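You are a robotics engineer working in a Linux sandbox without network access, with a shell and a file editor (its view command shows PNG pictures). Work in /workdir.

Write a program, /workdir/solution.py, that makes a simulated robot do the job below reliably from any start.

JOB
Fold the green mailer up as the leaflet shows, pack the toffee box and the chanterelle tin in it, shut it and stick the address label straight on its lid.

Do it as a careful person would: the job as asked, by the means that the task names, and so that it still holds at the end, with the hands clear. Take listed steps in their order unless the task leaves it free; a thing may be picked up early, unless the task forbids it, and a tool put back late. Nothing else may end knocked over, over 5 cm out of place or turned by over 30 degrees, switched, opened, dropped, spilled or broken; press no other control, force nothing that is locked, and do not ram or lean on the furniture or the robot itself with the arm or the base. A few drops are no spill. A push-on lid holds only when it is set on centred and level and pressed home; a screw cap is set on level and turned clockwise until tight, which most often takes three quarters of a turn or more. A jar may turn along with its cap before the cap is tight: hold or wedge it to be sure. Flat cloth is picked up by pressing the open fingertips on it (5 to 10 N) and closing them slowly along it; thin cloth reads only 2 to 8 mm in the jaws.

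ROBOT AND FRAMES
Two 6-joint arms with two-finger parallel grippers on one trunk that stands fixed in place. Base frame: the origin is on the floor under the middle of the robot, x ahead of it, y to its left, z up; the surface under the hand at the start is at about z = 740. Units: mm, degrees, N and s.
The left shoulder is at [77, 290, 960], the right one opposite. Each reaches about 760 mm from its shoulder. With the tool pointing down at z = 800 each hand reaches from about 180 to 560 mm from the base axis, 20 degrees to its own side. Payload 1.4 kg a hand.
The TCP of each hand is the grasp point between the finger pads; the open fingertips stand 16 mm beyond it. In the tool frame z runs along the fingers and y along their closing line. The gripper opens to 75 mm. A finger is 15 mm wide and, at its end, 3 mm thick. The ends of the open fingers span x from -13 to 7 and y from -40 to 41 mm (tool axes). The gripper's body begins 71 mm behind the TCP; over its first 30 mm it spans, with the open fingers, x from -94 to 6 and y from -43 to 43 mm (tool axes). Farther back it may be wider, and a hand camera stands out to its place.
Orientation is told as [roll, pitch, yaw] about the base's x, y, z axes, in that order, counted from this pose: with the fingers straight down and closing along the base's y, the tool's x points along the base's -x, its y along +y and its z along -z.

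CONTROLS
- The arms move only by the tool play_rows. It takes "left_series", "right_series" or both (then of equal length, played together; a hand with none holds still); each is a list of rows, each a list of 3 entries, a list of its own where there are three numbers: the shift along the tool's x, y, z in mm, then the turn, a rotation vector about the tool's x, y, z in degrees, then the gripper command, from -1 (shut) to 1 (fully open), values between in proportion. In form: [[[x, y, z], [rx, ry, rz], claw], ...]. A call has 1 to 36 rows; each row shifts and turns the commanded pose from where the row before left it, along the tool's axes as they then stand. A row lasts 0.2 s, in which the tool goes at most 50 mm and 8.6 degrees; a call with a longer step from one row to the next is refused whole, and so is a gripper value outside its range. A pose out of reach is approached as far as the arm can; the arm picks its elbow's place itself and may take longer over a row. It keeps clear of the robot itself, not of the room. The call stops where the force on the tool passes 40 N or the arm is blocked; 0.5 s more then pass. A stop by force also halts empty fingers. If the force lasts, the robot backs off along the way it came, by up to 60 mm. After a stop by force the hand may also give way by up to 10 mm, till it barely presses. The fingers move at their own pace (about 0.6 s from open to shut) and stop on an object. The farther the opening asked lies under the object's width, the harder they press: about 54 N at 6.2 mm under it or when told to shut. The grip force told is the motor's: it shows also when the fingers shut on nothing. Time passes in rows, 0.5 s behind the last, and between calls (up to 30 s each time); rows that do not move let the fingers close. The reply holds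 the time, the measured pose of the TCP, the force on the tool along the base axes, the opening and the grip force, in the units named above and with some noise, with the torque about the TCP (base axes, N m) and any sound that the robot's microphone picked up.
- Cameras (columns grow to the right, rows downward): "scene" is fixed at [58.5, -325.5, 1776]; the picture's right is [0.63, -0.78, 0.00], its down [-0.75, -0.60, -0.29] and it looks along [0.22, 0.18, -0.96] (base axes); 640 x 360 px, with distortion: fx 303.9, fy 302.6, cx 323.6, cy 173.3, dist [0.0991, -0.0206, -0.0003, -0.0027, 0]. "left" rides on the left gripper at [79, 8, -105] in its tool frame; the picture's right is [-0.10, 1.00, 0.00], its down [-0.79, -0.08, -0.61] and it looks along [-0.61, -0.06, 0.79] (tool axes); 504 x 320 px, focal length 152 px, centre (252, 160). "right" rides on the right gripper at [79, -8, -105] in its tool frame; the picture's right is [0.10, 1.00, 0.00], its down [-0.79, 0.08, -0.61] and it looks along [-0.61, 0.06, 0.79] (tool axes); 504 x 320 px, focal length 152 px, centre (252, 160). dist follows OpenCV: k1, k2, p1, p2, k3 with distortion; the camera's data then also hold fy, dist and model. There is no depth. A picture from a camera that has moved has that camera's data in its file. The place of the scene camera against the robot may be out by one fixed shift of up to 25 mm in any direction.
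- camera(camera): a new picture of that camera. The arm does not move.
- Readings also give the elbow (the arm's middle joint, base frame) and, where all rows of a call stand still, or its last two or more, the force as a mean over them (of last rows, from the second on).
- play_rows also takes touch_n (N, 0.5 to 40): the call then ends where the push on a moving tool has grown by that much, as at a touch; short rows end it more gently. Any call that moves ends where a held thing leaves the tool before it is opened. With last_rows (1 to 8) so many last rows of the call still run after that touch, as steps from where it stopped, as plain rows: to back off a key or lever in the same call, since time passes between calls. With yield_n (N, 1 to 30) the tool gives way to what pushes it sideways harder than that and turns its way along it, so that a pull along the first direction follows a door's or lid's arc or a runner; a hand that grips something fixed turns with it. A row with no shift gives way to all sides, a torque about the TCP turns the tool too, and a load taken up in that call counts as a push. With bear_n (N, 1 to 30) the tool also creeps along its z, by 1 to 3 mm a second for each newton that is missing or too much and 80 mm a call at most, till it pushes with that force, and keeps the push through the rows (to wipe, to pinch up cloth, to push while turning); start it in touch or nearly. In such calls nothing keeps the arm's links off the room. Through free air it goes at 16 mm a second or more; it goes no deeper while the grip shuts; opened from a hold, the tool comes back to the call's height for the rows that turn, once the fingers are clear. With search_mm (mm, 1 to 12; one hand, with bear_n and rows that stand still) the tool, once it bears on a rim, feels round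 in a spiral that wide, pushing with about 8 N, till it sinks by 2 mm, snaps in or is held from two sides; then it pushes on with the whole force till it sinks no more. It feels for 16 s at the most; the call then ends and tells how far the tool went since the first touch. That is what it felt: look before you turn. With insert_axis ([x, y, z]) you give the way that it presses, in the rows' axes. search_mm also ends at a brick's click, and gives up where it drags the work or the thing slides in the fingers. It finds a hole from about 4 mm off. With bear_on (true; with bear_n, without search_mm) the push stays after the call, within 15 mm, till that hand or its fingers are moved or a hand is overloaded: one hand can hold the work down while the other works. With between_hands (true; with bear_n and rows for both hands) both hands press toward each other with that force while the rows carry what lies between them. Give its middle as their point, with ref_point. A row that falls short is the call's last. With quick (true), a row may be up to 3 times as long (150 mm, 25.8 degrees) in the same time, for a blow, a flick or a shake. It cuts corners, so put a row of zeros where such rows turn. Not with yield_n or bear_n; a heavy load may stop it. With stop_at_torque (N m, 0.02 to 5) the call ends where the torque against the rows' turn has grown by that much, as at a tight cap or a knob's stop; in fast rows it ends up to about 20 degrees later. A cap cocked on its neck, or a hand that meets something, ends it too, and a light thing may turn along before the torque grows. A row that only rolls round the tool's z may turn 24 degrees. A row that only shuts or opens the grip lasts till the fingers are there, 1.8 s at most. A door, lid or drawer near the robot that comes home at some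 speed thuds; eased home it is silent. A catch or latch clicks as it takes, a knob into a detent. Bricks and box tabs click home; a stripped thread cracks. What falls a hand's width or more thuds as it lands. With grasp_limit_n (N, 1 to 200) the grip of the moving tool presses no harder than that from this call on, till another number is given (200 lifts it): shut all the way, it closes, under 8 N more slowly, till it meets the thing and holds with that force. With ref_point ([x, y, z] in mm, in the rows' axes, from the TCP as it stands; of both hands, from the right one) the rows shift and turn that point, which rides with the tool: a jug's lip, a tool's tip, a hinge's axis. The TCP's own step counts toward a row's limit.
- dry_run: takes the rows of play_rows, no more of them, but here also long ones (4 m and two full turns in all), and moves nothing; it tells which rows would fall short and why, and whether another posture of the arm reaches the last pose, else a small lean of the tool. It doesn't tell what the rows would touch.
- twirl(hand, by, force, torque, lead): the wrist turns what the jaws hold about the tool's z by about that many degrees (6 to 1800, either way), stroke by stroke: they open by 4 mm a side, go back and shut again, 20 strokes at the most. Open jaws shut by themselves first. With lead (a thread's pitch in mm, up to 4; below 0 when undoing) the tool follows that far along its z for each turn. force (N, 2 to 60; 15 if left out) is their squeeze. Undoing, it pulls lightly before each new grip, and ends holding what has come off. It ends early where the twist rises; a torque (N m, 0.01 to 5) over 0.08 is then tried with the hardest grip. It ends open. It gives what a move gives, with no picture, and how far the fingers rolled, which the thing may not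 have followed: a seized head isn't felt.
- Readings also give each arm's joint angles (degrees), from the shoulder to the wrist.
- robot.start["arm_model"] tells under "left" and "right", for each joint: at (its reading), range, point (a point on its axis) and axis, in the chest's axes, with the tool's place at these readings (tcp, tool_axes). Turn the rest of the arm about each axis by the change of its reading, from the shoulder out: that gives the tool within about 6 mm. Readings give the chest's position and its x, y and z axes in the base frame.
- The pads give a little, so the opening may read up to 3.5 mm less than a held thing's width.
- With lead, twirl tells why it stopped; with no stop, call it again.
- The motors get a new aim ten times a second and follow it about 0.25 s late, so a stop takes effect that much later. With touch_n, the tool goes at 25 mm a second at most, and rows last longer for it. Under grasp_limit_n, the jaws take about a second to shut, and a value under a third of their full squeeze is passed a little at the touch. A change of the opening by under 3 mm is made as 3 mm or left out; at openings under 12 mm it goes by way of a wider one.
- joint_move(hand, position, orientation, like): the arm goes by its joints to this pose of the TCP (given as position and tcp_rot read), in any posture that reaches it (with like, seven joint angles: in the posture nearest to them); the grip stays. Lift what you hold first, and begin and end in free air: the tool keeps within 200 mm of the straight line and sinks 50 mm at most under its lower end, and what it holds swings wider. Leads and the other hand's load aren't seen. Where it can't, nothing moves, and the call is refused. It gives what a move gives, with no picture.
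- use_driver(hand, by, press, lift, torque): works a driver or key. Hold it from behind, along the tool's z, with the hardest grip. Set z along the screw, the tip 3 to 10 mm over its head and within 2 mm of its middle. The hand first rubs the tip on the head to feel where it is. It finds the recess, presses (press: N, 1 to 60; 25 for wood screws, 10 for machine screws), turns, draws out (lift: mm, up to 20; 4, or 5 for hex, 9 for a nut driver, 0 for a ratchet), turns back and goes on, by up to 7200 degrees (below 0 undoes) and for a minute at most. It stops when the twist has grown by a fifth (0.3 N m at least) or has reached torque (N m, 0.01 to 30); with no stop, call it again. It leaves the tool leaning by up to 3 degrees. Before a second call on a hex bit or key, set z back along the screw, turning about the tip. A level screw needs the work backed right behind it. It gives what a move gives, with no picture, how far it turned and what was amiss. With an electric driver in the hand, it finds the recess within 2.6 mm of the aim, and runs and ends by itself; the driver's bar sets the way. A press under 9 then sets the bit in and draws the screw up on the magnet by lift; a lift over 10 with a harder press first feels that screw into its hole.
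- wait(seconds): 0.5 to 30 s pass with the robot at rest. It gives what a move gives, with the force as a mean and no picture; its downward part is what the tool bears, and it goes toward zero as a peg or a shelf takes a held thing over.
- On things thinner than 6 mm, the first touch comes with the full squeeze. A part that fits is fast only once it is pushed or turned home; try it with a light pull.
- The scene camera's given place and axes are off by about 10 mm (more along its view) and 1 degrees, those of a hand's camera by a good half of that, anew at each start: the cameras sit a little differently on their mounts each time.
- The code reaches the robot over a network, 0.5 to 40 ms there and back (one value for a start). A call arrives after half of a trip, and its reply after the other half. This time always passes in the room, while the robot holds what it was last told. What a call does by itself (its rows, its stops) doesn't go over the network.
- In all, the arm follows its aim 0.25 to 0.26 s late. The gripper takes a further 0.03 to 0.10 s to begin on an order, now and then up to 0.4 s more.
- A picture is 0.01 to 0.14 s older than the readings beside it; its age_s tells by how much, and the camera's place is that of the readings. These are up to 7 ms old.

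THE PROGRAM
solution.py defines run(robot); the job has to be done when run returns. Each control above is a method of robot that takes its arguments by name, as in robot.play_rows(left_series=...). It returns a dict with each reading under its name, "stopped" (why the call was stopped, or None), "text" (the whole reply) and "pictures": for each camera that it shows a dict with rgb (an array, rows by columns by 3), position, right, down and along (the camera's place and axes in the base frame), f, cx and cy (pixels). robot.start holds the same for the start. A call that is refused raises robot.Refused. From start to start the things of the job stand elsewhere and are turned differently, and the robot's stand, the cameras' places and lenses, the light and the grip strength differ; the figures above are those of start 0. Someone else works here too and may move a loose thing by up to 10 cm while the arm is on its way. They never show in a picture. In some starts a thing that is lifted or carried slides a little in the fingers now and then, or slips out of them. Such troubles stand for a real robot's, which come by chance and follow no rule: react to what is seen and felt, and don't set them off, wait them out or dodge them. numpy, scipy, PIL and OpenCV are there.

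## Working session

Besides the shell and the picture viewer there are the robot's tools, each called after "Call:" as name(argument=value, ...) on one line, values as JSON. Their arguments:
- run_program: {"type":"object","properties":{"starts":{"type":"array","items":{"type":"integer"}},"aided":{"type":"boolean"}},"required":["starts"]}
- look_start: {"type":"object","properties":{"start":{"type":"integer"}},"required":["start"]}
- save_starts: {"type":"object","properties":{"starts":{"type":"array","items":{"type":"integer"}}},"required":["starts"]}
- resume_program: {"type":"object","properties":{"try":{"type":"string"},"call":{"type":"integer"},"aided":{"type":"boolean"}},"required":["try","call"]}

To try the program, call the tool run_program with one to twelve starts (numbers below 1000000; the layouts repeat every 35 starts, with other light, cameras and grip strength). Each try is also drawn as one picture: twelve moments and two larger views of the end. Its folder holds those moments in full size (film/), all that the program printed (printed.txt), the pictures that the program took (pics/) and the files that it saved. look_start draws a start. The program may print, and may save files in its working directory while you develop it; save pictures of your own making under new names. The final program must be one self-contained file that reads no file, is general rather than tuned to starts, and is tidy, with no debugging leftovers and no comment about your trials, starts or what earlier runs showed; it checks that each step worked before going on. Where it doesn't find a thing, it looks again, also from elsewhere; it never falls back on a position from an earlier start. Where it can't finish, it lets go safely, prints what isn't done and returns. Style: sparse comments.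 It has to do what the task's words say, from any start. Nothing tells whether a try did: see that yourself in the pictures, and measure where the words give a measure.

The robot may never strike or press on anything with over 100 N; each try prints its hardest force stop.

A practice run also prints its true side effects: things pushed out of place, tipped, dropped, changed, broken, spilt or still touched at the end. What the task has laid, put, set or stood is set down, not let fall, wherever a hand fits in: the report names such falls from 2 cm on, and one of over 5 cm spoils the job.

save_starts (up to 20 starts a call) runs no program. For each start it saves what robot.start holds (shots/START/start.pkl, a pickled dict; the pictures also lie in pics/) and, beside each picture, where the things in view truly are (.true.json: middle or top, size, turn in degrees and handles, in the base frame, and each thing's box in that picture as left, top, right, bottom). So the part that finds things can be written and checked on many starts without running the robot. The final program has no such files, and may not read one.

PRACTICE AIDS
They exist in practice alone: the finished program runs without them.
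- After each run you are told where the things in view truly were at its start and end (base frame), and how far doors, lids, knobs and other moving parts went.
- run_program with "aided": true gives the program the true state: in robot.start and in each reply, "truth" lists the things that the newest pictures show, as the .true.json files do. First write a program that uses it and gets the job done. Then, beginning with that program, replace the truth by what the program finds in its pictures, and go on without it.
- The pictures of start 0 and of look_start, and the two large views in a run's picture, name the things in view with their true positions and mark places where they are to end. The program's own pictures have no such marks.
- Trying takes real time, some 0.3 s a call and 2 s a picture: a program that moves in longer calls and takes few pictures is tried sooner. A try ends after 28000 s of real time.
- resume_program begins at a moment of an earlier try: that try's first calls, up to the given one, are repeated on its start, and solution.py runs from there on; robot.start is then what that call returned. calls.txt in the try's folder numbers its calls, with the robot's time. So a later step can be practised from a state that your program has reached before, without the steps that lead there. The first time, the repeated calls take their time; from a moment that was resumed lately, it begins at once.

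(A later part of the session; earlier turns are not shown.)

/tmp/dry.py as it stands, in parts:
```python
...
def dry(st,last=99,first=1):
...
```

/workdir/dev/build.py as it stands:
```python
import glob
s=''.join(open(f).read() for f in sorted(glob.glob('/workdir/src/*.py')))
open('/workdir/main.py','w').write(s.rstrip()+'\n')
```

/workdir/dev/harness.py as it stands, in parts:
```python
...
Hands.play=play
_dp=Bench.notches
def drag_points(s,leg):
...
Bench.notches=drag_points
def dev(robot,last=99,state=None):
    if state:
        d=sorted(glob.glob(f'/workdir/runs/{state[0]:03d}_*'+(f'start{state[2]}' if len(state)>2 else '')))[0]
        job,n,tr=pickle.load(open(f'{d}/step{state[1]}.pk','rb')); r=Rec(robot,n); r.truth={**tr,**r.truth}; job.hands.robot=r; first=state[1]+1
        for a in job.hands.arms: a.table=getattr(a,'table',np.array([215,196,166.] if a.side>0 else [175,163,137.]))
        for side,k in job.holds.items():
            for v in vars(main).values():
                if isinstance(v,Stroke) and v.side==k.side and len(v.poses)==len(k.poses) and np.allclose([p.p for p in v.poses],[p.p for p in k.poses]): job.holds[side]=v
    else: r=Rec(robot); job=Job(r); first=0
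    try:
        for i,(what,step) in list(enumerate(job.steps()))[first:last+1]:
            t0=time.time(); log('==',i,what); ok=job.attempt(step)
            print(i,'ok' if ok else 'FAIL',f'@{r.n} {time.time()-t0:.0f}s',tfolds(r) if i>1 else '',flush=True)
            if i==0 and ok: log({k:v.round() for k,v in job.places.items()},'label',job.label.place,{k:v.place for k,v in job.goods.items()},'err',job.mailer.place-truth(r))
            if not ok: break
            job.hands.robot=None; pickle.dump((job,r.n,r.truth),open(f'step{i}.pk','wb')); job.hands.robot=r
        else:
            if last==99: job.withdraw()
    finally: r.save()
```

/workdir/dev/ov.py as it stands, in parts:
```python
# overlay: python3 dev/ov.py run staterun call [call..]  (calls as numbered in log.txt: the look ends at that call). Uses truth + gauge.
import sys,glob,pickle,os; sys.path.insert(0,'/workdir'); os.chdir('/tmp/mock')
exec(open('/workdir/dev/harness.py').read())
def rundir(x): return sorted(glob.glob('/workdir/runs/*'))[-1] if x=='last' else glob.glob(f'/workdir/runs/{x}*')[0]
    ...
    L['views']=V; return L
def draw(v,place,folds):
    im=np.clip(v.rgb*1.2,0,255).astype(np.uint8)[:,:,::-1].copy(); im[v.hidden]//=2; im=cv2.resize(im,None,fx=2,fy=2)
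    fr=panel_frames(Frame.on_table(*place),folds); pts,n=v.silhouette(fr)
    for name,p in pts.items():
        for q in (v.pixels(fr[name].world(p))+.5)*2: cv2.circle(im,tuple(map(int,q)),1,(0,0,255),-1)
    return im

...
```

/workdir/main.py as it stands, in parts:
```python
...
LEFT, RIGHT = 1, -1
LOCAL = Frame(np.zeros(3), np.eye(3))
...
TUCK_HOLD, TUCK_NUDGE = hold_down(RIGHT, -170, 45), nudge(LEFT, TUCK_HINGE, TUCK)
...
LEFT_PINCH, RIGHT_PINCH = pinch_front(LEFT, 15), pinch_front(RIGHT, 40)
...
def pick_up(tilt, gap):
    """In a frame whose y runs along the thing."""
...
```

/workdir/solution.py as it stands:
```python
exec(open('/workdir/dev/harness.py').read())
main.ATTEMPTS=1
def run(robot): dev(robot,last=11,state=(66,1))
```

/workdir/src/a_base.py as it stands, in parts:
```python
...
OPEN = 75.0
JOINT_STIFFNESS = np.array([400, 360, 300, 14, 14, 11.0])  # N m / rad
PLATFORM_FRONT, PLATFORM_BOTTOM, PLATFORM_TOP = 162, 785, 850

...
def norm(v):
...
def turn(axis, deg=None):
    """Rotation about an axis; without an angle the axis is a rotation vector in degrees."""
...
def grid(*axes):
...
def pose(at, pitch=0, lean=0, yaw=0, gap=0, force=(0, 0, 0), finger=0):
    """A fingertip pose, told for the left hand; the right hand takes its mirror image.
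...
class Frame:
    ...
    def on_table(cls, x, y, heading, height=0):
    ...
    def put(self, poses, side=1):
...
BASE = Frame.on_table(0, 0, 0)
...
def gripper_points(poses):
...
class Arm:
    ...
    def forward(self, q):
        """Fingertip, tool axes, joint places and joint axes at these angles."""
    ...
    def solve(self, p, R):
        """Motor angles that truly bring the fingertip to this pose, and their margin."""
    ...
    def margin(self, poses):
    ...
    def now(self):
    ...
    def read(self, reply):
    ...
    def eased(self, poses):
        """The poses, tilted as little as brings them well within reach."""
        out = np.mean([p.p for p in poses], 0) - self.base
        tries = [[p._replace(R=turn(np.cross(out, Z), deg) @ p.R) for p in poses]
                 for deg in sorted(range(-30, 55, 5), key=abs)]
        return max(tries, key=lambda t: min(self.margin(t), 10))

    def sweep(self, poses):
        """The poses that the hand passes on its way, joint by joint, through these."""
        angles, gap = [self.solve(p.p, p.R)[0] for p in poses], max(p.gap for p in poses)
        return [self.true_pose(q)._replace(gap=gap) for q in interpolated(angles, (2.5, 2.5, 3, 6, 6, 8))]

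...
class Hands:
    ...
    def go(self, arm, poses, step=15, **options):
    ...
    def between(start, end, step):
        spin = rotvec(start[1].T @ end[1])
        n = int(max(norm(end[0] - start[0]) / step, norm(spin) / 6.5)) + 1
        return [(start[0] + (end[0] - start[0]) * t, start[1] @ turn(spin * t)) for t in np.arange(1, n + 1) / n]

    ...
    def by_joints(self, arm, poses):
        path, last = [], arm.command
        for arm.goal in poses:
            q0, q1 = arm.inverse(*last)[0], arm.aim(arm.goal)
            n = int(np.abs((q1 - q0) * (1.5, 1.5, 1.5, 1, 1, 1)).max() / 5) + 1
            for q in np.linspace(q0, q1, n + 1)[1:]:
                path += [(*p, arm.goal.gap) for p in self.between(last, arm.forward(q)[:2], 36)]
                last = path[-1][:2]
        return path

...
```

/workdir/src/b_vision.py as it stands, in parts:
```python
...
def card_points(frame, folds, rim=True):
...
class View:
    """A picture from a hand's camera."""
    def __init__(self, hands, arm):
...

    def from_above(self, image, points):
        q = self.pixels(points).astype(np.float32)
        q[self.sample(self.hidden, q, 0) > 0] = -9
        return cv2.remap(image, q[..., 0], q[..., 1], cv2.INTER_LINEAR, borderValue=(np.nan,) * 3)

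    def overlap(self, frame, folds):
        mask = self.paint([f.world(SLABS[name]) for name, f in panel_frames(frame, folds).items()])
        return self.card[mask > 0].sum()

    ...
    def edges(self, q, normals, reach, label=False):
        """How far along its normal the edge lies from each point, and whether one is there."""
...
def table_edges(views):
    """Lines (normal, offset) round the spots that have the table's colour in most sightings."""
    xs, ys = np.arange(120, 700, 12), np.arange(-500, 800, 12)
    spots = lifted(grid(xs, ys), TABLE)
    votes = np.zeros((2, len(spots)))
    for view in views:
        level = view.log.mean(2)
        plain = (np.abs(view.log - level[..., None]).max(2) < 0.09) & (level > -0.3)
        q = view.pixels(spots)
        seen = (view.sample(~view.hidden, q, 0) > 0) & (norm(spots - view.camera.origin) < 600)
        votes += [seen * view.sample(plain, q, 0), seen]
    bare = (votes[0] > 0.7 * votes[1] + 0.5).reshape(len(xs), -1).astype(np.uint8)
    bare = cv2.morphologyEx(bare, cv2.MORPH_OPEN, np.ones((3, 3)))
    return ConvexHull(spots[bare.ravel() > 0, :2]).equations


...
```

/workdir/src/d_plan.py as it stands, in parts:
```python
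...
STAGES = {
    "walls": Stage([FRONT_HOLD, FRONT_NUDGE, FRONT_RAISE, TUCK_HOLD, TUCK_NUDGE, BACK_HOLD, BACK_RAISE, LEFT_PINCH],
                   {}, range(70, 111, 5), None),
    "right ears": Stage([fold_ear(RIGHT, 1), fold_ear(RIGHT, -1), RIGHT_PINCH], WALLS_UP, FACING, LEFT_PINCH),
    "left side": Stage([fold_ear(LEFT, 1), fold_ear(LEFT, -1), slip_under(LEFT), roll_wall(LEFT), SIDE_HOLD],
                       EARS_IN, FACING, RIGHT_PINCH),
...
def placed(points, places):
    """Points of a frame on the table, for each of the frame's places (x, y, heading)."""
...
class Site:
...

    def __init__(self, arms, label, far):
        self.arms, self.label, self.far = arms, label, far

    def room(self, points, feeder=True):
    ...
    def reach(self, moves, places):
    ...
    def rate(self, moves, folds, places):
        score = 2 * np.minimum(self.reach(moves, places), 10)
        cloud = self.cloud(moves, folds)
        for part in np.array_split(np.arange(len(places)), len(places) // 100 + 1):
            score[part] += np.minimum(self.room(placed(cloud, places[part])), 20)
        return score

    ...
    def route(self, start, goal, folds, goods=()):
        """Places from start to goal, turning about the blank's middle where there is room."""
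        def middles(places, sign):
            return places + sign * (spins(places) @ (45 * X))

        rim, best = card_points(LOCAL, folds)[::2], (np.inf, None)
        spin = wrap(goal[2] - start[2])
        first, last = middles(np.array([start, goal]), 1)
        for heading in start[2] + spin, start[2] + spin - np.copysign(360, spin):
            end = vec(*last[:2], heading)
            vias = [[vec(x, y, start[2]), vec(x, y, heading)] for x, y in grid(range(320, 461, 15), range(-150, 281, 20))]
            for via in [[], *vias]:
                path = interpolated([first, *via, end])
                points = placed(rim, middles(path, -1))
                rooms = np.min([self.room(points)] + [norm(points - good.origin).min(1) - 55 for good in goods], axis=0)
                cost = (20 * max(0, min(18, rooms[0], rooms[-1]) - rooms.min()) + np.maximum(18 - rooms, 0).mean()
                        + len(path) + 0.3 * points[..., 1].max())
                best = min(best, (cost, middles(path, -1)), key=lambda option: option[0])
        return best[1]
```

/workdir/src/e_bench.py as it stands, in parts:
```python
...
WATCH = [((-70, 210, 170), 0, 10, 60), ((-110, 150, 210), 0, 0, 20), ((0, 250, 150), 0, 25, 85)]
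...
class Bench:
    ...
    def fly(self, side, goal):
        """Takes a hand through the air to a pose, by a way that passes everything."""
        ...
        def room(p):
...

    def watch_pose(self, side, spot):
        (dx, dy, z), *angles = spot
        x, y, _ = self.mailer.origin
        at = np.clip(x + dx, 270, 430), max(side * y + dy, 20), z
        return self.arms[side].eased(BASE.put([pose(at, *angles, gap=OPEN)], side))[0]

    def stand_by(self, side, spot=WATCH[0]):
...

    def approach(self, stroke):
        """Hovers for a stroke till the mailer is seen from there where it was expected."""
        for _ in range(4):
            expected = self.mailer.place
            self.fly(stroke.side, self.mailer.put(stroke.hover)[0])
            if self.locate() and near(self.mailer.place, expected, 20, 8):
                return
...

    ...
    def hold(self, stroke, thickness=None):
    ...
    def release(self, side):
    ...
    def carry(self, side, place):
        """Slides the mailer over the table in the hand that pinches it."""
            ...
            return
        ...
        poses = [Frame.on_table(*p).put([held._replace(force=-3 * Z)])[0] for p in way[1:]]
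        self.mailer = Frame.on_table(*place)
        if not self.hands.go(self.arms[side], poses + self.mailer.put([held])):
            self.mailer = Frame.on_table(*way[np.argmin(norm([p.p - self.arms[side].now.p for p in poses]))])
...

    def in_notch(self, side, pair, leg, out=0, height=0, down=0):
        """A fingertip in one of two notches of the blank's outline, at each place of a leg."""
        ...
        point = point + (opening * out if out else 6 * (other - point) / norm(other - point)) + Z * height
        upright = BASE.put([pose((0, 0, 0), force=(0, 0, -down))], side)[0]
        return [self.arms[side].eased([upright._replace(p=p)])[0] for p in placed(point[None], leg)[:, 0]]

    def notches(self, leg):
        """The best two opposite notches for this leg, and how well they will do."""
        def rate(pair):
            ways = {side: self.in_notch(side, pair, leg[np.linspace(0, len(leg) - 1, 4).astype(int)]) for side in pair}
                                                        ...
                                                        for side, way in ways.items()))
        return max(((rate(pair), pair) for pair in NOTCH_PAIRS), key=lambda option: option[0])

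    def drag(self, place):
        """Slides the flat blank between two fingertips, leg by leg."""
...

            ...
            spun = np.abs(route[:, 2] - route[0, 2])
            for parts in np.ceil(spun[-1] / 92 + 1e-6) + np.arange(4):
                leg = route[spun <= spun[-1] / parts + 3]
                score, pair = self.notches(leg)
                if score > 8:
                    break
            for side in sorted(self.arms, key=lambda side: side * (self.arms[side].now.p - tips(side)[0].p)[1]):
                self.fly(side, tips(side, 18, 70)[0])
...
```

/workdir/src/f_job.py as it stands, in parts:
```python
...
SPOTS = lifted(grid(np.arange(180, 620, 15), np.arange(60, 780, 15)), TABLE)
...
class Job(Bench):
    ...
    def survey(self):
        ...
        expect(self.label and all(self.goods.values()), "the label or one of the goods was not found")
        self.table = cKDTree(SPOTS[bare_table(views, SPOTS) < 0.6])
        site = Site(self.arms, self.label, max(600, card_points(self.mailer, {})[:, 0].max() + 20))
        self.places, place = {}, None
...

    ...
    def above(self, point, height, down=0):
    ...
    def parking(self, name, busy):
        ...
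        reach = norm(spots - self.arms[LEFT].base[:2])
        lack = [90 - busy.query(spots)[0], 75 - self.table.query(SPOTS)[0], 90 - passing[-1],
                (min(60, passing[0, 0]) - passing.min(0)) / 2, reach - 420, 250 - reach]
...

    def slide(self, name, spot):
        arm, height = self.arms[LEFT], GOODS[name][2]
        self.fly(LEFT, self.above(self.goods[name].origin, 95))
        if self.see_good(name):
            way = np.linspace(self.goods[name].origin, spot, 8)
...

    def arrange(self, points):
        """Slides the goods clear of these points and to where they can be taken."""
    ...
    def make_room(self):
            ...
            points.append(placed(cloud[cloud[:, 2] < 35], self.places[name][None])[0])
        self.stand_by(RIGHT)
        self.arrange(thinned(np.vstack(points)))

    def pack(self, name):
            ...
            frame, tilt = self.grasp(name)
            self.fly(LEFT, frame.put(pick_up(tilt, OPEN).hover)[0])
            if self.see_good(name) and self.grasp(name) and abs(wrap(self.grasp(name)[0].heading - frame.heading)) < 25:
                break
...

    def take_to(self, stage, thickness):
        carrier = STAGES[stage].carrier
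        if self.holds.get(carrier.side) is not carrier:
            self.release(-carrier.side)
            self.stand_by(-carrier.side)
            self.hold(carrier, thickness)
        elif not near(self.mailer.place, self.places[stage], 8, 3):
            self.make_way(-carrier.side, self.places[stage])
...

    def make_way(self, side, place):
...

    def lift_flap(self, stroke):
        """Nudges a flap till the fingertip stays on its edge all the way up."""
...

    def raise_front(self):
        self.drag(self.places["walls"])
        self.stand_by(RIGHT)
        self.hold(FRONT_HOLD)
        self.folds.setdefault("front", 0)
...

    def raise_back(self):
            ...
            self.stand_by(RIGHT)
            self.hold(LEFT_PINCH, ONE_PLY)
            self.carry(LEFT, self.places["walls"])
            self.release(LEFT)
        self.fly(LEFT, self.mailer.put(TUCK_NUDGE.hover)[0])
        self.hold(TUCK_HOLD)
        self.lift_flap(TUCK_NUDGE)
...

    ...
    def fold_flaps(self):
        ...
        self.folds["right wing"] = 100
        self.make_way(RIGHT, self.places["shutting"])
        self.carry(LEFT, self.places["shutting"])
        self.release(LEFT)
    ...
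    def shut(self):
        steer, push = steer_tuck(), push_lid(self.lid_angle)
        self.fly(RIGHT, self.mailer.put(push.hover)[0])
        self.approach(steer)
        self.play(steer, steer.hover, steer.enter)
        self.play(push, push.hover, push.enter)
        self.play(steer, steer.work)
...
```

View /tmp/a.png

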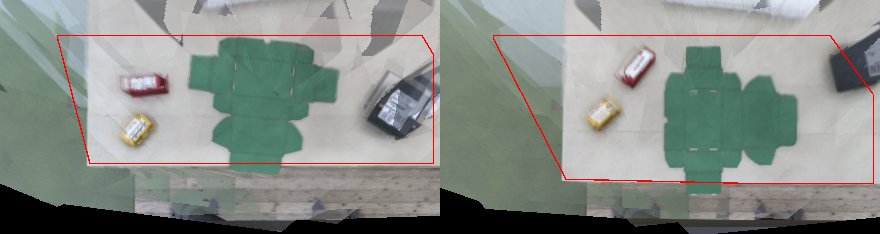

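```bash
cd /workdir; python3 - <<'E'
s=open('src/b_vision.py').read()
s=s.replace("np.arange(120, 700, 12), np.arange(-500, 800, 12)","np.arange(120, 560, 12), np.arange(-500, 800, 12)")
s=s.replace('''    return ConvexHull(spots[bare.ravel() > 0, :2]).equations
''','''    lines = ConvexHull(spots[bare.ravel() > 0, :2]).equations
    return lines[(lines[:, 0] < -0.9) | (lines[:, 1] > 0.9)]
''').replace('"""Lines (normal, offset) round the spots that have the table\'s colour in most sightings."""','"""The near and left edges (normal, offset) of what has the table\'s colour in most sightings."""')
a=s.index('    def from_above'); b=s.index('    def overlap'); FA=s[a:b]; s=s[:a]+s[b:]
open('src/b_vision.py','w').write(s)
s=open('dev/ov.py').read(); s=s.replace("def draw(","def _fa():\n"+FA+"    View.from_above=from_above\n_fa()\ndef draw("); open('dev/ov.py','w').write(s)

s=open('src/d_plan.py').read()
s=s.replace('''    def __init__(self, arms, label, far):
        self.arms, self.label, self.far = arms, label, far
''','''    def __init__(self, arms, label, edges, blank):
        self.arms, self.label, self.edges = arms, label, edges
        # The leaflet stands at the back of the table, somewhere beyond the blank.
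        self.far = max(600, card_points(blank, {})[:, 0].max() + 20, 800 - self.inland(400 * X))

    def inland(self, points):
        return -(points[..., :2] @ self.edges[:, :2].T + self.edges[:, 2]).max(-1)
''')
s=s.replace("        score = 2 * np.minimum(self.reach(moves, places), 10)\n","        score = 2 * np.minimum(self.reach(moves, places), 10) + np.minimum(self.inland(places) - 85, 0) / 2\n")
s=s.replace("+ len(path) + 0.3 * points[..., 1].max())","+ len(path) + 0.3 * points[..., 1].max() + np.maximum(150 - self.inland(path), 0).mean() / 2)")
s=s.replace("grid(range(320, 461, 15)","grid(range(320, 481, 15)")
open('src/d_plan.py','w').write(s)

s=open('src/f_job.py').read()
s=s.replace("        self.table = cKDTree(SPOTS[bare_table(views, SPOTS) < 0.6])\n","")
s=s.replace("max(600, card_points(self.mailer, {})[:, 0].max() + 20))","table_edges(views), self.mailer)")
s=s.replace("75 - self.table.query(SPOTS)[0]","70 - self.site.inland(spots)")
a=s.index('    def take_to'); b=s.index('    def lift_flap')
s=s[:a]+'''    def take_to(self, stage, thickness):
        carrier = STAGES[stage].carrier
        self.release(-carrier.side)
        self.hold(carrier, thickness)
        self.carry(carrier.side, self.places[stage])

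'''+s[b:]
s=s.replace('''        self.make_way(RIGHT, self.places["shutting"])\n''','')
s=s.replace('''            self.stand_by(RIGHT)
            self.hold(LEFT_PINCH''','''            self.hold(LEFT_PINCH''')
s=s.replace('''        self.drag(self.places["walls"])
        self.stand_by(RIGHT)
''','''        self.drag(self.places["walls"])
''')
s=s.replace('''        self.fly(LEFT, self.mailer.put(TUCK_NUDGE.hover)[0])\n''','')
s=s.replace('''        self.fly(RIGHT, self.mailer.put(push.hover)[0])
        self.approach(steer)
''','''        self.approach(steer)
        self.fly(RIGHT, self.mailer.put(push.hover)[0])
''')
s=s.replace('''        self.stand_by(RIGHT)
        self.arrange(thinned''','''        self.arrange(thinned''')
s=s.replace('''        self.fly(LEFT, self.above(self.goods[name].origin, 95))
''','''        self.make_way(RIGHT, gripper_points([self.above(p, height) for p in (self.goods[name].origin, spot)]))
        self.fly(LEFT, self.above(self.goods[name].origin, 95))
''')
s=s.replace('''            self.fly(LEFT, frame.put(pick_up(tilt, OPEN).hover)[0])
''','''            hover = frame.put(pick_up(tilt, OPEN).hover)
            self.make_way(RIGHT, gripper_points(hover))
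            self.fly(LEFT, hover[0])
''')
open('src/f_job.py','w').write(s)

s=open('src/e_bench.py').read()
s=s.replace('''    def watch_pose(self, side, spot):
        (dx, dy, z), *angles = spot
        x, y, _ = self.mailer.origin
        at = np.clip(x + dx, 270, 430), max(side * y + dy, 20), z
''','''    def watch_pose(self, side, spot, beyond=20):
        (dx, dy, z), *angles = spot
        x, y, _ = self.mailer.origin
        at = np.clip(x + dx, 270, 430), max(side * y + dy, beyond), z
''')
s=s.replace('''    def approach(self, stroke):
        """Hovers for a stroke till the mailer is seen from there where it was expected."""
        for _ in range(4):
            expected = self.mailer.place
''','''    def make_way(self, side, points):
        """Takes a hand aside if it is idle and near these points."""
        hand = gripper_points([self.arms[side].now])
        if side not in {*self.holds, *self.loads} and cKDTree(points[:, :2]).query(hand[:, :2])[0].min() < 55:
            self.fly(side, self.watch_pose(side, WATCH[0], max(20, (side * points[:, 1]).max() + 160)))

    def approach(self, stroke):
        """Hovers for a stroke till the mailer is seen from there where it was expected."""
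        for _ in range(4):
            expected = self.mailer.place
            self.make_way(-stroke.side, gripper_points(self.mailer.put(stroke.poses)))
''')
s=s.replace('''        self.mailer = Frame.on_table(*place)
        if not self.hands.go(self.arms[side], poses''','''        card = placed(card_points(LOCAL, self.folds), way).reshape(-1, 3)
        self.make_way(-side, np.vstack([gripper_points(poses), card[card[:, 2] > self.arms[-side].now.p[2] - 30]]))
        self.mailer = Frame.on_table(*place)
        if not self.hands.go(self.arms[side], poses''')
s=s.replace('''        upright = BASE.put([pose((0, 0, 0), force=(0, 0, -down))], side)[0]
        return [self.arms[side].eased([upright._replace(p=p)])[0] for p in placed(point[None], leg)[:, 0]]
''','''        poses = [pose(p, np.interp(p[0], [220, 320], [-25, 0]), force=(0, 0, -down)) for p in placed(point[None], leg)[:, 0]]
        return [self.arms[side].eased([p])[0] for p in poses]
''')
a=s.index('        def rate(pair):'); b=s.index('        return max(((rate(pair)')
s=s[:a]+'''        def rate_way(side, way):
            inland = self.site.inland(np.array([p.p for p in way]))
            lowest = np.minimum.accumulate(inland)
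            climbs = ((lowest < 12) & (inland > lowest + 5) & (inland > -20)).any()  # it would catch on the table's edge
            return min(2 * self.arms[side].margin(way), self.site.room(gripper_points(way)), 15) - 30 * climbs

        def rate(pair):
            places = leg[np.linspace(0, len(leg) - 1, 5).astype(int)]
            ways = {side: self.in_notch(side, pair, leg[:1], 18) + self.in_notch(side, pair, places) for side in pair}
            apart = min(a.p[1] - b.p[1] for a, b in zip(ways[LEFT], ways[RIGHT]))
            return apart / 100 + min(apart - 160, *(rate_way(*way) for way in ways.items()))

'''+s[b:]
s=s.replace('''            for parts in np.ceil(spun[-1] / 92 + 1e-6) + np.arange(4):
                leg = route[spun <= spun[-1] / parts + 3]
                score, pair = self.notches(leg)
                if score > 8:
                    break
''','''            legs = [route[spun <= most] for most in (105, 90, 75, 60, 45, 30, 15)]
            options = [(*self.notches(leg), leg) for leg in {len(leg): leg for leg in legs}.values()]
            _, pair, leg = max(options, key=lambda option: min(option[0], 8) + abs(option[2][-1, 2] - route[0, 2]) / 20)
''')
open('src/e_bench.py','w').write(s)

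s=open('src/a_base.py').read()
s=s.replace("norm(spin) / 6.5)","norm(spin) / 8)").replace("(1.5, 1.5, 1.5, 1, 1, 1)).max() / 5)","(1.5, 1.5, 1.5, 1, 1, 1)).max() / 7)").replace("arm.forward(q)[:2], 36)","arm.forward(q)[:2], 46)")
a=s.index('        tries = [[p._replace(R=turn(np.cross(out'); b=s.index('    def sweep')
s=s[:a]+'''        tilts = Rotation.from_rotvec(TILTS * np.cross(out, Z) / norm(out[:2]), degrees=True).as_matrix()
        margins = self.solve(np.array([p.p for p in poses]), tilts[:, None] @ np.array([p.R for p in poses]))[1]
        return [p._replace(R=tilts[np.minimum(margins.min(1), 10).argmax()] @ p.R) for p in poses]

'''+s[b:]
s=s.replace("PLATFORM_FRONT,","TILTS = np.array(sorted(range(-30, 55, 5), key=abs))[:, None]\nPLATFORM_FRONT,",1)
open('src/a_base.py','w').write(s)

s=open('/tmp/dry.py').read()
s=s.replace("    J.table=cKDTree(SPOTS[(SPOTS[:,0]<230)|(SPOTS[:,1]>l['centre'][1]+820)])\n","    near=np.clip(min(min(g.origin[0] for g in J.goods.values())-70,l['centre'][0]-70,m['centre'][0]-90),170,315)\n")
s=s.replace("max(600,card_points(J.mailer,{})[:,0].max()+20))","np.array([[-1,0,near],[0,1,-l['centre'][1]-820]]),J.mailer)")
s=s.replace("out=f'{st}:'","out=f'{st} near {near:.0f}:'")
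s=s.replace("    J.slide=slide;","    _in=J.hands.go_both; LEGS=[]\n    J.hands.go_both=lambda p,step:(len(p[J.hands.left])>4 and LEGS.append(len(p[J.hands.left])),_in(p,step))[1]\n    J.slide=slide;").replace("print(out,'rows'","print(out,'legs',LEGS,'rows'")
open('/tmp/dry.py','w').write(s)
s=open('dev/harness.py').read()
a=s.index('_dp=Bench'); b=s.index('def dev(')
s=s[:a]+s[b:]
s=s.replace("        for side,k in job.holds.items():","        if not hasattr(job.site,'edges'): job.site.edges=np.array([[-1,0,255.],[0,1,-430]])\n        for side,k in job.holds.items():")
open('dev/harness.py','w').write(s)
E
python3 dev/build.py; rm /tmp/mock/plan*; python3 /tmp/t9.py 065 066 2>&1 | tail -2; export OMP_NUM_THREADS=1 OPENBLAS_NUM_THREADS=1; (python3 /tmp/dry.py 10 0 16 18 > /tmp/o1 &  python3 /tmp/dry.py 29 21 2 > /tmp/o2; wait); cat /tmp/o1 /tmp/o2; sed -i 's/state=(66,1)/state=(68,3)/' solution.py
```

```text
065 0.8724265946675667
066 0.9027046013347383
   slide tof [595. 214.] [330. 360.]
10 near 315: 1@5/2s 2@38/5s 3@63/0s 4@75/0s 5@88/0s 6@102/0s 7@119/0s 8@131/0s 9@140/0s 10@159/0s 11@170/0s 12@170/0s legs [17, 21] rows 1754
   slide tof [475. 174.] [495. 285.]
0 near 198: 1@5/2s 2@32/3s 3@57/1s 4@69/0s 5@82/0s 6@96/0s 7@114/0s 8@126/0s 9@135/0s 10@154/0s 11@165/0s 12@165/0s legs [19] rows 1701
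16 near 315: 1@1/2s 2@29/3s 3@54/1s 4@66/0s 5@79/1s 6@93/0s 7@111/1s 8@122/1s 9@131/1s 10@152/0s 11@163/0s 12@163/0s legs [16] rows 1681
   slide tof [685. 481.] [405. 540.]
18 near 315: 1@5/2s 2@32/4s 3@57/1s 4@69/1s 5@82/0s 6@96/0s 7@115/0s 8@126/1s 9@135/0s 10@152/0s 11@163/0s 12@163/0s legs [12] rows 1750
   fly right n=28 rows 6 c 20 3 5 -> [-135.   30.   40.]
   fly right n=67 rows 7 c 28 2 2 -> [ -95. -175.   50.]
29 near 304: 1@1/2s 2@34/7s 3@59/1s 4@71/0s 5@84/0s 6@98/0s 7@116/0s 8@128/0s 9@137/0s 10@158/0s 11@169/0s 12@169/0s legs [11, 17] rows 1778
   slide cha [318. 368.] [315. 465.]
   slide tof [487. 345.] [450. 450.]
   fly right n=75 rows 7 c 29 5 5 -> [ -95. -175.   50.]
21 near 170: 1@9/2s 2@42/4s 3@67/1s 4@79/1s 5@92/0s 6@106/0s 7@125/0s 8@137/0s 9@146/0s 10@167/1s 11@178/0s 12@178/0s legs [15] rows 1826
   slide cha [338. 261.] [330. 345.]
2 near 268: 1@5/2s 2@39/5s 3@64/1s 4@76/0s 5@89/0s 6@103/0s 7@121/0s 8@133/0s 9@142/0s 10@163/0s 11@174/0s 12@174/0s legs [19, 9] rows 1779
```

```bash
cd /workdir; sed -i 's/70 - self.site.inland(spots)/5 * (60 - self.site.inland(spots))/' src/f_job.py; python3 dev/build.py; cat solution.py
```

```text
exec(open('/workdir/dev/harness.py').read())
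main.ATTEMPTS=1
def run(robot): dev(robot,last=11,state=(68,3))
```

Call:
resume_program(try="068_start10", call=112, aided=true)

```text
start 10: the program ran to its end; ended at 321 s after 41 calls; force stops 0; side effects: parcel front is still touched; picture: runs/069_start10/film.png
truly, at the start (base frame, mm): green mailer middle [448.0, 16.0, 741.0], turned -179.0 degrees; toffee box middle [595.0, 214.0, 749.0], turned -37.0 degrees; green mailer inside top [448.0, 12.0, 743.0], turned -179.0 degrees; chanterelle tin middle [458.0, 313.0, 749.0], turned -46.0 degrees; address label middle [569.0, -438.0, 815.0], turned -77.0 degrees; green mailer right back ear middle [334.0, -70.0, 741.0], turned to 0.0 degrees (shut 90.0, open 0.0); green mailer right lid wing middle [345.0, -158.0, 741.0], turned to 0.0 degrees (shut 90.0, open 0.0); green mailer right outer wall middle [324.0, 15.0, 741.0], turned to -0.0 degrees (shut 90.0, open 0.0); green mailer right wall top middle [290.0, 15.0, 741.0], turned to -0.0 degrees (shut 90.0, open 0.0); green mailer right inner wall middle [256.0, 14.0, 741.0], turned to -0.0 degrees (shut 90.0, open 0.0); green mailer back wall middle [448.0, -71.0, 741.0], turned to -0.0 degrees (shut 90.0, open 0.0); green mailer lid middle [449.0, -156.0, 741.0], turned to -0.0 degrees (shut 90.0, open 0.0); green mailer right front ear middle [332.0, 101.0, 741.0], turned to -0.0 degrees (shut 90.0, open 0.0); green mailer tuck flap middle [450.0, -238.0, 741.0], turned to -0.0 degrees (shut 90.0, open 0.0); green mailer front wall middle [447.0, 103.0, 741.0], turned to 0.0 degrees (shut 90.0, open 0.0); green mailer left lid wing middle [554.0, -156.0, 741.0], turned to 0.0 degrees (shut 90.0, open 0.0)
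truly, at the end (base frame, mm): green mailer middle [400.0, -77.0, 741.0], turned -99.0 degrees; toffee box middle [595.0, 214.0, 749.0], turned -37.0 degrees; green mailer inside top [404.0, -77.0, 743.0], turned -99.0 degrees; chanterelle tin middle [458.0, 313.0, 749.0], turned -46.0 degrees; address label middle [569.0, -438.0, 815.0], turned -77.0 degrees; green mailer right front ear middle [354.0, -165.0, 771.0], turned to 79.2 degrees (shut 90.0, open 0.0); green mailer front wall middle [344.0, -68.0, 772.0], turned to 90.2 degrees (shut 90.0, open 0.0); green mailer right outer wall middle [380.0, -199.0, 742.0], turned to 0.1 degrees (shut 90.0, open 0.0); green mailer right back ear middle [430.0, -175.0, 778.0], turned to 84.9 degrees (shut 90.0, open 0.0); green mailer back wall middle [468.0, -88.0, 770.0], turned to 66.7 degrees (shut 90.0, open 0.0); green mailer right inner wall middle [370.0, -266.0, 742.0], turned to -0.0 degrees (shut 90.0, open 0.0); green mailer left front ear middle [362.0, 46.0, 771.0], turned to -0.7 degrees (shut 90.0, open 0.0); green mailer right lid wing middle [504.0, -199.0, 835.0], turned to 0.1 degrees (shut 90.0, open 0.0); green mailer left outer wall middle [420.0, 46.0, 742.0], turned to 0.3 degrees (shut 90.0, open 0.0); green mailer lid middle [520.0, -96.0, 834.0], turned to -24.9 degrees (shut 90.0, open 0.0); green mailer left back ear middle [486.0, 26.0, 768.0], turned to -1.0 degrees (shut 90.0, open 0.0)
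truly, parts that move: green mailer right back ear turns from 90 (shut) to 0 (open) degrees: 0 at the start, -3.9 to 145 on the way, 84.9 at the end; green mailer right lid wing turns from 90 (shut) to 0 (open) degrees: 0 at the start, 0 to 0.1 on the way, 0.1 at the end; green mailer right outer wall turns from 90 (shut) to 0 (open) degrees: -0 at the start, -0 to 0.2 on the way, 0.1 at the end; green mailer right wall top turns from 90 (shut) to 0 (open) degrees: -0 at the start, -0 to 0.2 on the way, 0.1 at the end; green mailer right inner wall turns from 90 (shut) to 0 (open) degrees: -0 at the start, -0 to -0 on the way, -0 at the end; green mailer back wall turns from 90 (shut) to 0 (open) degrees: -0 at the start, -0 to 136.6 on the way, 66.7 at the end; green mailer lid turns from 90 (shut) to 0 (open) degrees: -0 at the start, -48.5 to 4.5 on the way, -24.9 at the end; green mailer right front ear turns from 90 (shut) to 0 (open) degrees: -0 at the start, -10.7 to 136.7 on the way, 79.2 at the end
4 ok @130 113s fr90 ba68 li-25 tu8 rfe79 rbe85
Setback: the mailer does not stay in place.
5 FAIL @153 99s fr90 ba67 li-25 tu8 rfe79 rbe85
```

```bash
cd /workdir; cut -c1-190 runs/069*/log.txt | head -70; python3 dev/ov.py last 130 141 143
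```

```text
== 4 fold the right ears in
 [116] look True [380. -71.  88.] d [ 1.  1. -0.] err [-7. -5. -1.] [(160, 0.58)] fr82/82 tu12/8 ba76/75 li-25/-25
 [117] l  off [ 0.3 -2.6 -0.4] F [ 0.  0. -8.] felt [-6.  5.  8.] gap 2.1
 [118] l  off [-1.  -2.1 -0.8] F [ 0.  0. -8.] felt [-2. -1.  4.] gap 2.2
 [120] look True [397. -66.  11.] d [-1. -1.  1.] err [-4.  0. -0.] [(120, 0.77)] fr82/90 tu9/8 ba74/72 li-27/-25 rbe-3/-1
 [121] r  off [3.  0.3 3.4] F [1. 2. 0.] felt [-1. -1.  2.] gap 0.0
 [124] look True [394. -70.  10.] d [-3. -4. -1.] err [-6. -4. -1.] [(219, 0.92), (217, 0.92)] fr90/90 tu8/8 ba68/68 li-24/-25 rbe85/85
 [126] look True [392. -69.  10.] d [-2.  1. -0.] err [-8. -3. -1.] [(182, 0.89)] fr89/90 tu7/8 ba67/68 li-23/-25 rbe85/85 rfe0/-1
 [127] r  off [ 1.4 -3.8  0.4] F [-2.  1.  0.] felt [ 5. -6. -2.] gap 0.0
 [130] look True [394. -70.  10.] d [ 1. -1.  0.] err [-6. -4. -1.] [(204, 0.87), (205, 0.87)] fr90/90 tu7/8 ba67/68 li-23/-25 rbe85/85 rfe85/79
== 5 fold the left ears in
 [135] look True [394. -69.  10.] d [ 0.  1. -0.] err [-6. -3. -1.] [(254, 0.82)] fr85/83 tu6/8 ba68/68 li-24/-25 rbe85/85 rfe85/79
 [136] r  off [-1.6 -2.7 -1.1] F [ 0.  0. -8.] felt [-3. -1.  8.] gap 2.1
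 [137] r  off [-4.  -2.9 -0.8] F [ 0.  0. -8.] felt [2. 2. 5.] gap 2.1
 [139] look False [398. -80. -10.] d [0. 0. 0.] err [-2. -3. -1.] [(62, 0.44), (15, 0.07)] fr85/90 tu6/8 ba68/67 li-24/-25 rbe85/85 rfe85/79 lbe0/-1
 [141] look True [394. -80. -10.] d [-4. -0.  0.] err [-6. -3. -1.] [(128, 0.9)] fr85/90 tu6/8 ba66/67 li-25/-25 rbe85/85 rfe85/79 lbe0/-1
 [143] look False [394. -80. -10.] d [0. 0. 0.] err [-6. -3. -1.] [(63, 0.44), (27, 0.13)] fr85/90 tu6/8 ba66/67 li-25/-25 rbe85/85 rfe85/79 lbe0/-1
 [145] look True [394. -80. -10.] d [-0. -0.  0.] err [-6. -3. -1.] [(126, 0.89)] fr84/90 tu6/8 ba66/67 li-25/-25 rbe84/85 rfe85/79 lbe0/-1
 [147] look False [394. -80. -10.] d [0. 0. 0.] err [-6. -3. -1.] [(66, 0.46), (8, 0.04)] fr84/90 tu6/8 ba66/67 li-25/-25 rbe84/85 rfe85/79 lbe0/-1
 [149] look True [393. -81. -10.] d [-0. -1. -0.] err [-7. -4. -1.] [(127, 0.89)] fr84/90 tu6/8 ba66/67 li-25/-25 rbe84/85 rfe85/79 lbe0/-1
 [151] look False [393. -81. -10.] d [0. 0. 0.] err [-7. -4. -1.] [(66, 0.46), (12, 0.06)] fr84/90 tu6/8 ba66/67 li-25/-25 rbe84/85 rfe85/79 lbe0/-1
 [153] look True [394. -80. -10.] d [0. 1. 0.] err [-6. -3. -1.] [(128, 0.88)] fr84/90 tu6/8 ba65/67 li-26/-25 rbe84/85 rfe85/79 lbe0/-1
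```

View /tmp/a.png

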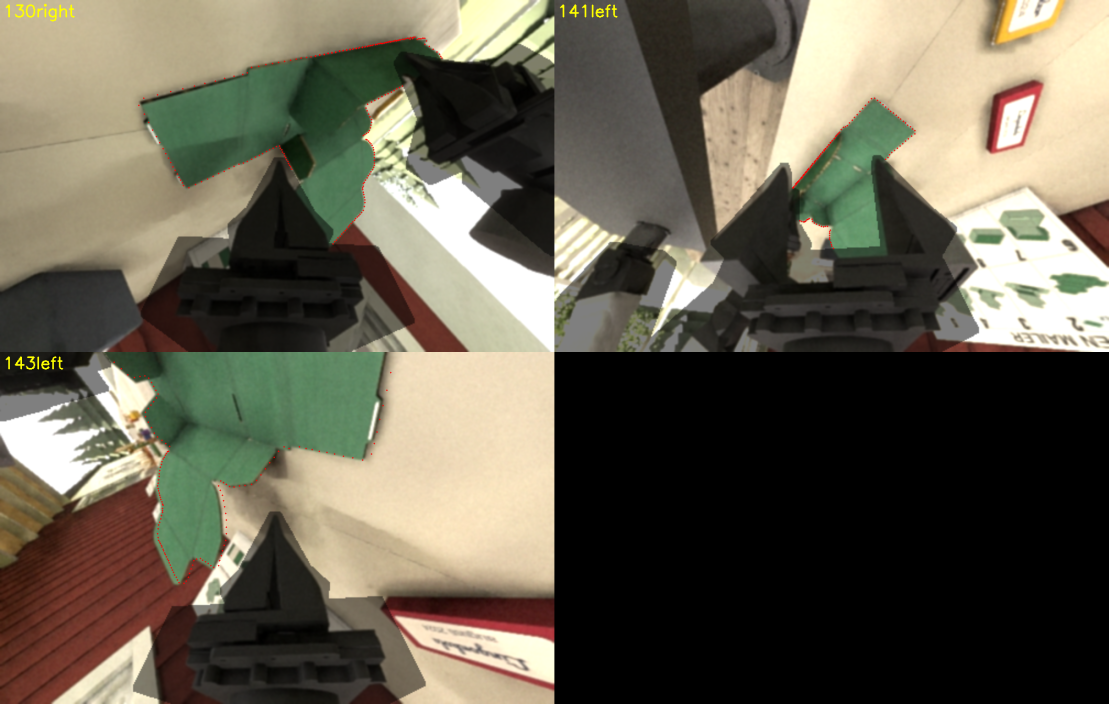

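```bash
cd /workdir; for r in 037 038 039 045 046 049; do echo == $r; grep -v '^ *$' runs/${r}_*/printed.txt | cut -c1-175 | grep -E 'off|over|146|155|163|start|turned|pinch' | head -9; done; head -3 runs/039*/calls.txt; cat runs/03[89]*/solution.py | head -20
```

```text
== 037
[36] 146 r tip [  9.8 -30.5  41.2] lean [-48.  -1.] F [ 6.  2. 13.] M[448, 17, 741] -179 t0 bw=141 fw=83 lbe=-11 l=-50 rbe=-11 tf=7
[39] off r tip [146.3 -29.4  41.8] lean [-55.   0.] F [-1. -2.  1.] M[448, 17, 741] -179 t0 bw=78 fw=83 l=-27 rbe=-2 tf=10
== 038
[48] pinch r tip [-60.  42.  22.] F [-2. -2.  4.] gap 2.0 M[449, 17, 742] -179 t0 bw=77 fw=88 l=-27 rbe=-2
[51] turned r tip [-59.  40.  23.] F [ 2. -3.  3.] gap 2.1 M[438, -47, 744] -90 t1 bw=75 fw=88 lbe=-2 low=2 l=-27 rbe=-2
[53] start l tip [ 83. 122.  31.] F [0. 2. 2.] gap 0.0 M[438, -48, 743] -90 t1 bw=75 fw=88 lbe=2 low=1 rbe=-2
[59] off l tip [  2. 149.  58.] F [ 3. -1. -3.] gap 0.0 M[419, -56, 742] -89 t0 bw=78 fw=92 lbe=1 llw=-1 low=-1 lwt=1 rbe=-2 row=1
[61] start l tip [-78. 119.  29.] F [-3.  3.  2.] gap 0.0 M[420, -57, 741] -90 t0 bw=78 fw=92 lbe=1 lfe=8 lwt=1 l=-26 rbe=-2 row=1
[67] off l tip [  0. 150.  57.] F [ 0.  0. -2.] gap 0.0 M[421, -57, 741] -90 t0 bw=78 fw=92 lbe=1 lfe=15 llw=-1 lwt=1 rbe=-2 row=1
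== 039
[54] start l tip [ 79. 123.  13.] F [-0.  0.  1.] gap 0.0 M[437, -48, 741] -90 t0 bw=75 fw=86 lbe=-1 low=1
[61] off l tip [ -1. 149.  50.] F [ 6. -1. -3.] gap 0.0 M[436, -49, 741] -90 t0 bw=72 fw=86 lbe=74 low=1
[63] start l tip [-78. 122.  13.] F [-1.  1.  2.] gap 0.0 M[436, -49, 741] -90 t0 bw=72 fw=86 lbe=74 low=1 rbe=-2
[70] off l tip [  0. 149.  47.] F [-1. -1. -2.] gap 0.0 M[436, -49, 741] -90 t0 bw=72 fw=86 lbe=74 lfe=80 low=1
== 045
[84] off l tip [-41.  85. 100.] F [ 4. -2. -3.] gap 69.8 M[440, -54, 742] -90 t0 bw=84 fw=90 lfe=90 liw=101 low=90 lwt=78 rbe=-39 row=1 rwt=1
== 046
== 049
[99] start r tip [ 75. 124.  15.] F [ 7.  2. -2.] gap 0.0 M[442, -56, 742] -88 t0 fw=90 lbe=90 lfe=90 liw=92 low=90 lwt=89 rbe=-41 rwt=1
[102] off r tip [ -2. 150.  50.] F [ 4.  0. -3.] gap 0.0 M[444, -57, 741] -87 t0 fw=90 lbe=90 lfe=90 liw=92 low=90 lwt=89 rbe=-41 rwt=1
[104] start r tip [-79. 121.  14.] F [-1. -0.  2.] gap 0.0 M[444, -57, 741] -87 t0 bw=88 fw=90 lbe=90 lfe=90 liw=92 low=90 lwt=89 rwt=1
[107] off r tip [ -0. 150.  50.] F [-0. -1. -2.] gap 0.0 M[443, -56, 741] -88 t0 fw=90 lbe=90 lfe=90 liw=92 low=90 lwt=89 rbe=-41 rfe=81 rwt=1
[127] off r tip [-9. 90. 84.] F [ 1. -2. -2.] gap 0.0 M[444, -56, 742] -87 t0 bw=88 fw=89 lbe=90 lfe=90 liw=92 low=90 lwt=89 rfe=90 riw=99 row=90 rwt=80
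1 0.0 s camera
2 2.4 s play_rows
3 3.3 s play_rows
exec(open('/workdir/dev/s3.py').read())
def run(robot):
    d=Dev(robot,(37,'turn')); turn(d); ears(d,'left')
exec(open('/workdir/dev/s3.py').read())
def run(robot):
    d=Dev(robot,(38,'ears')); ears(d,'left')
```

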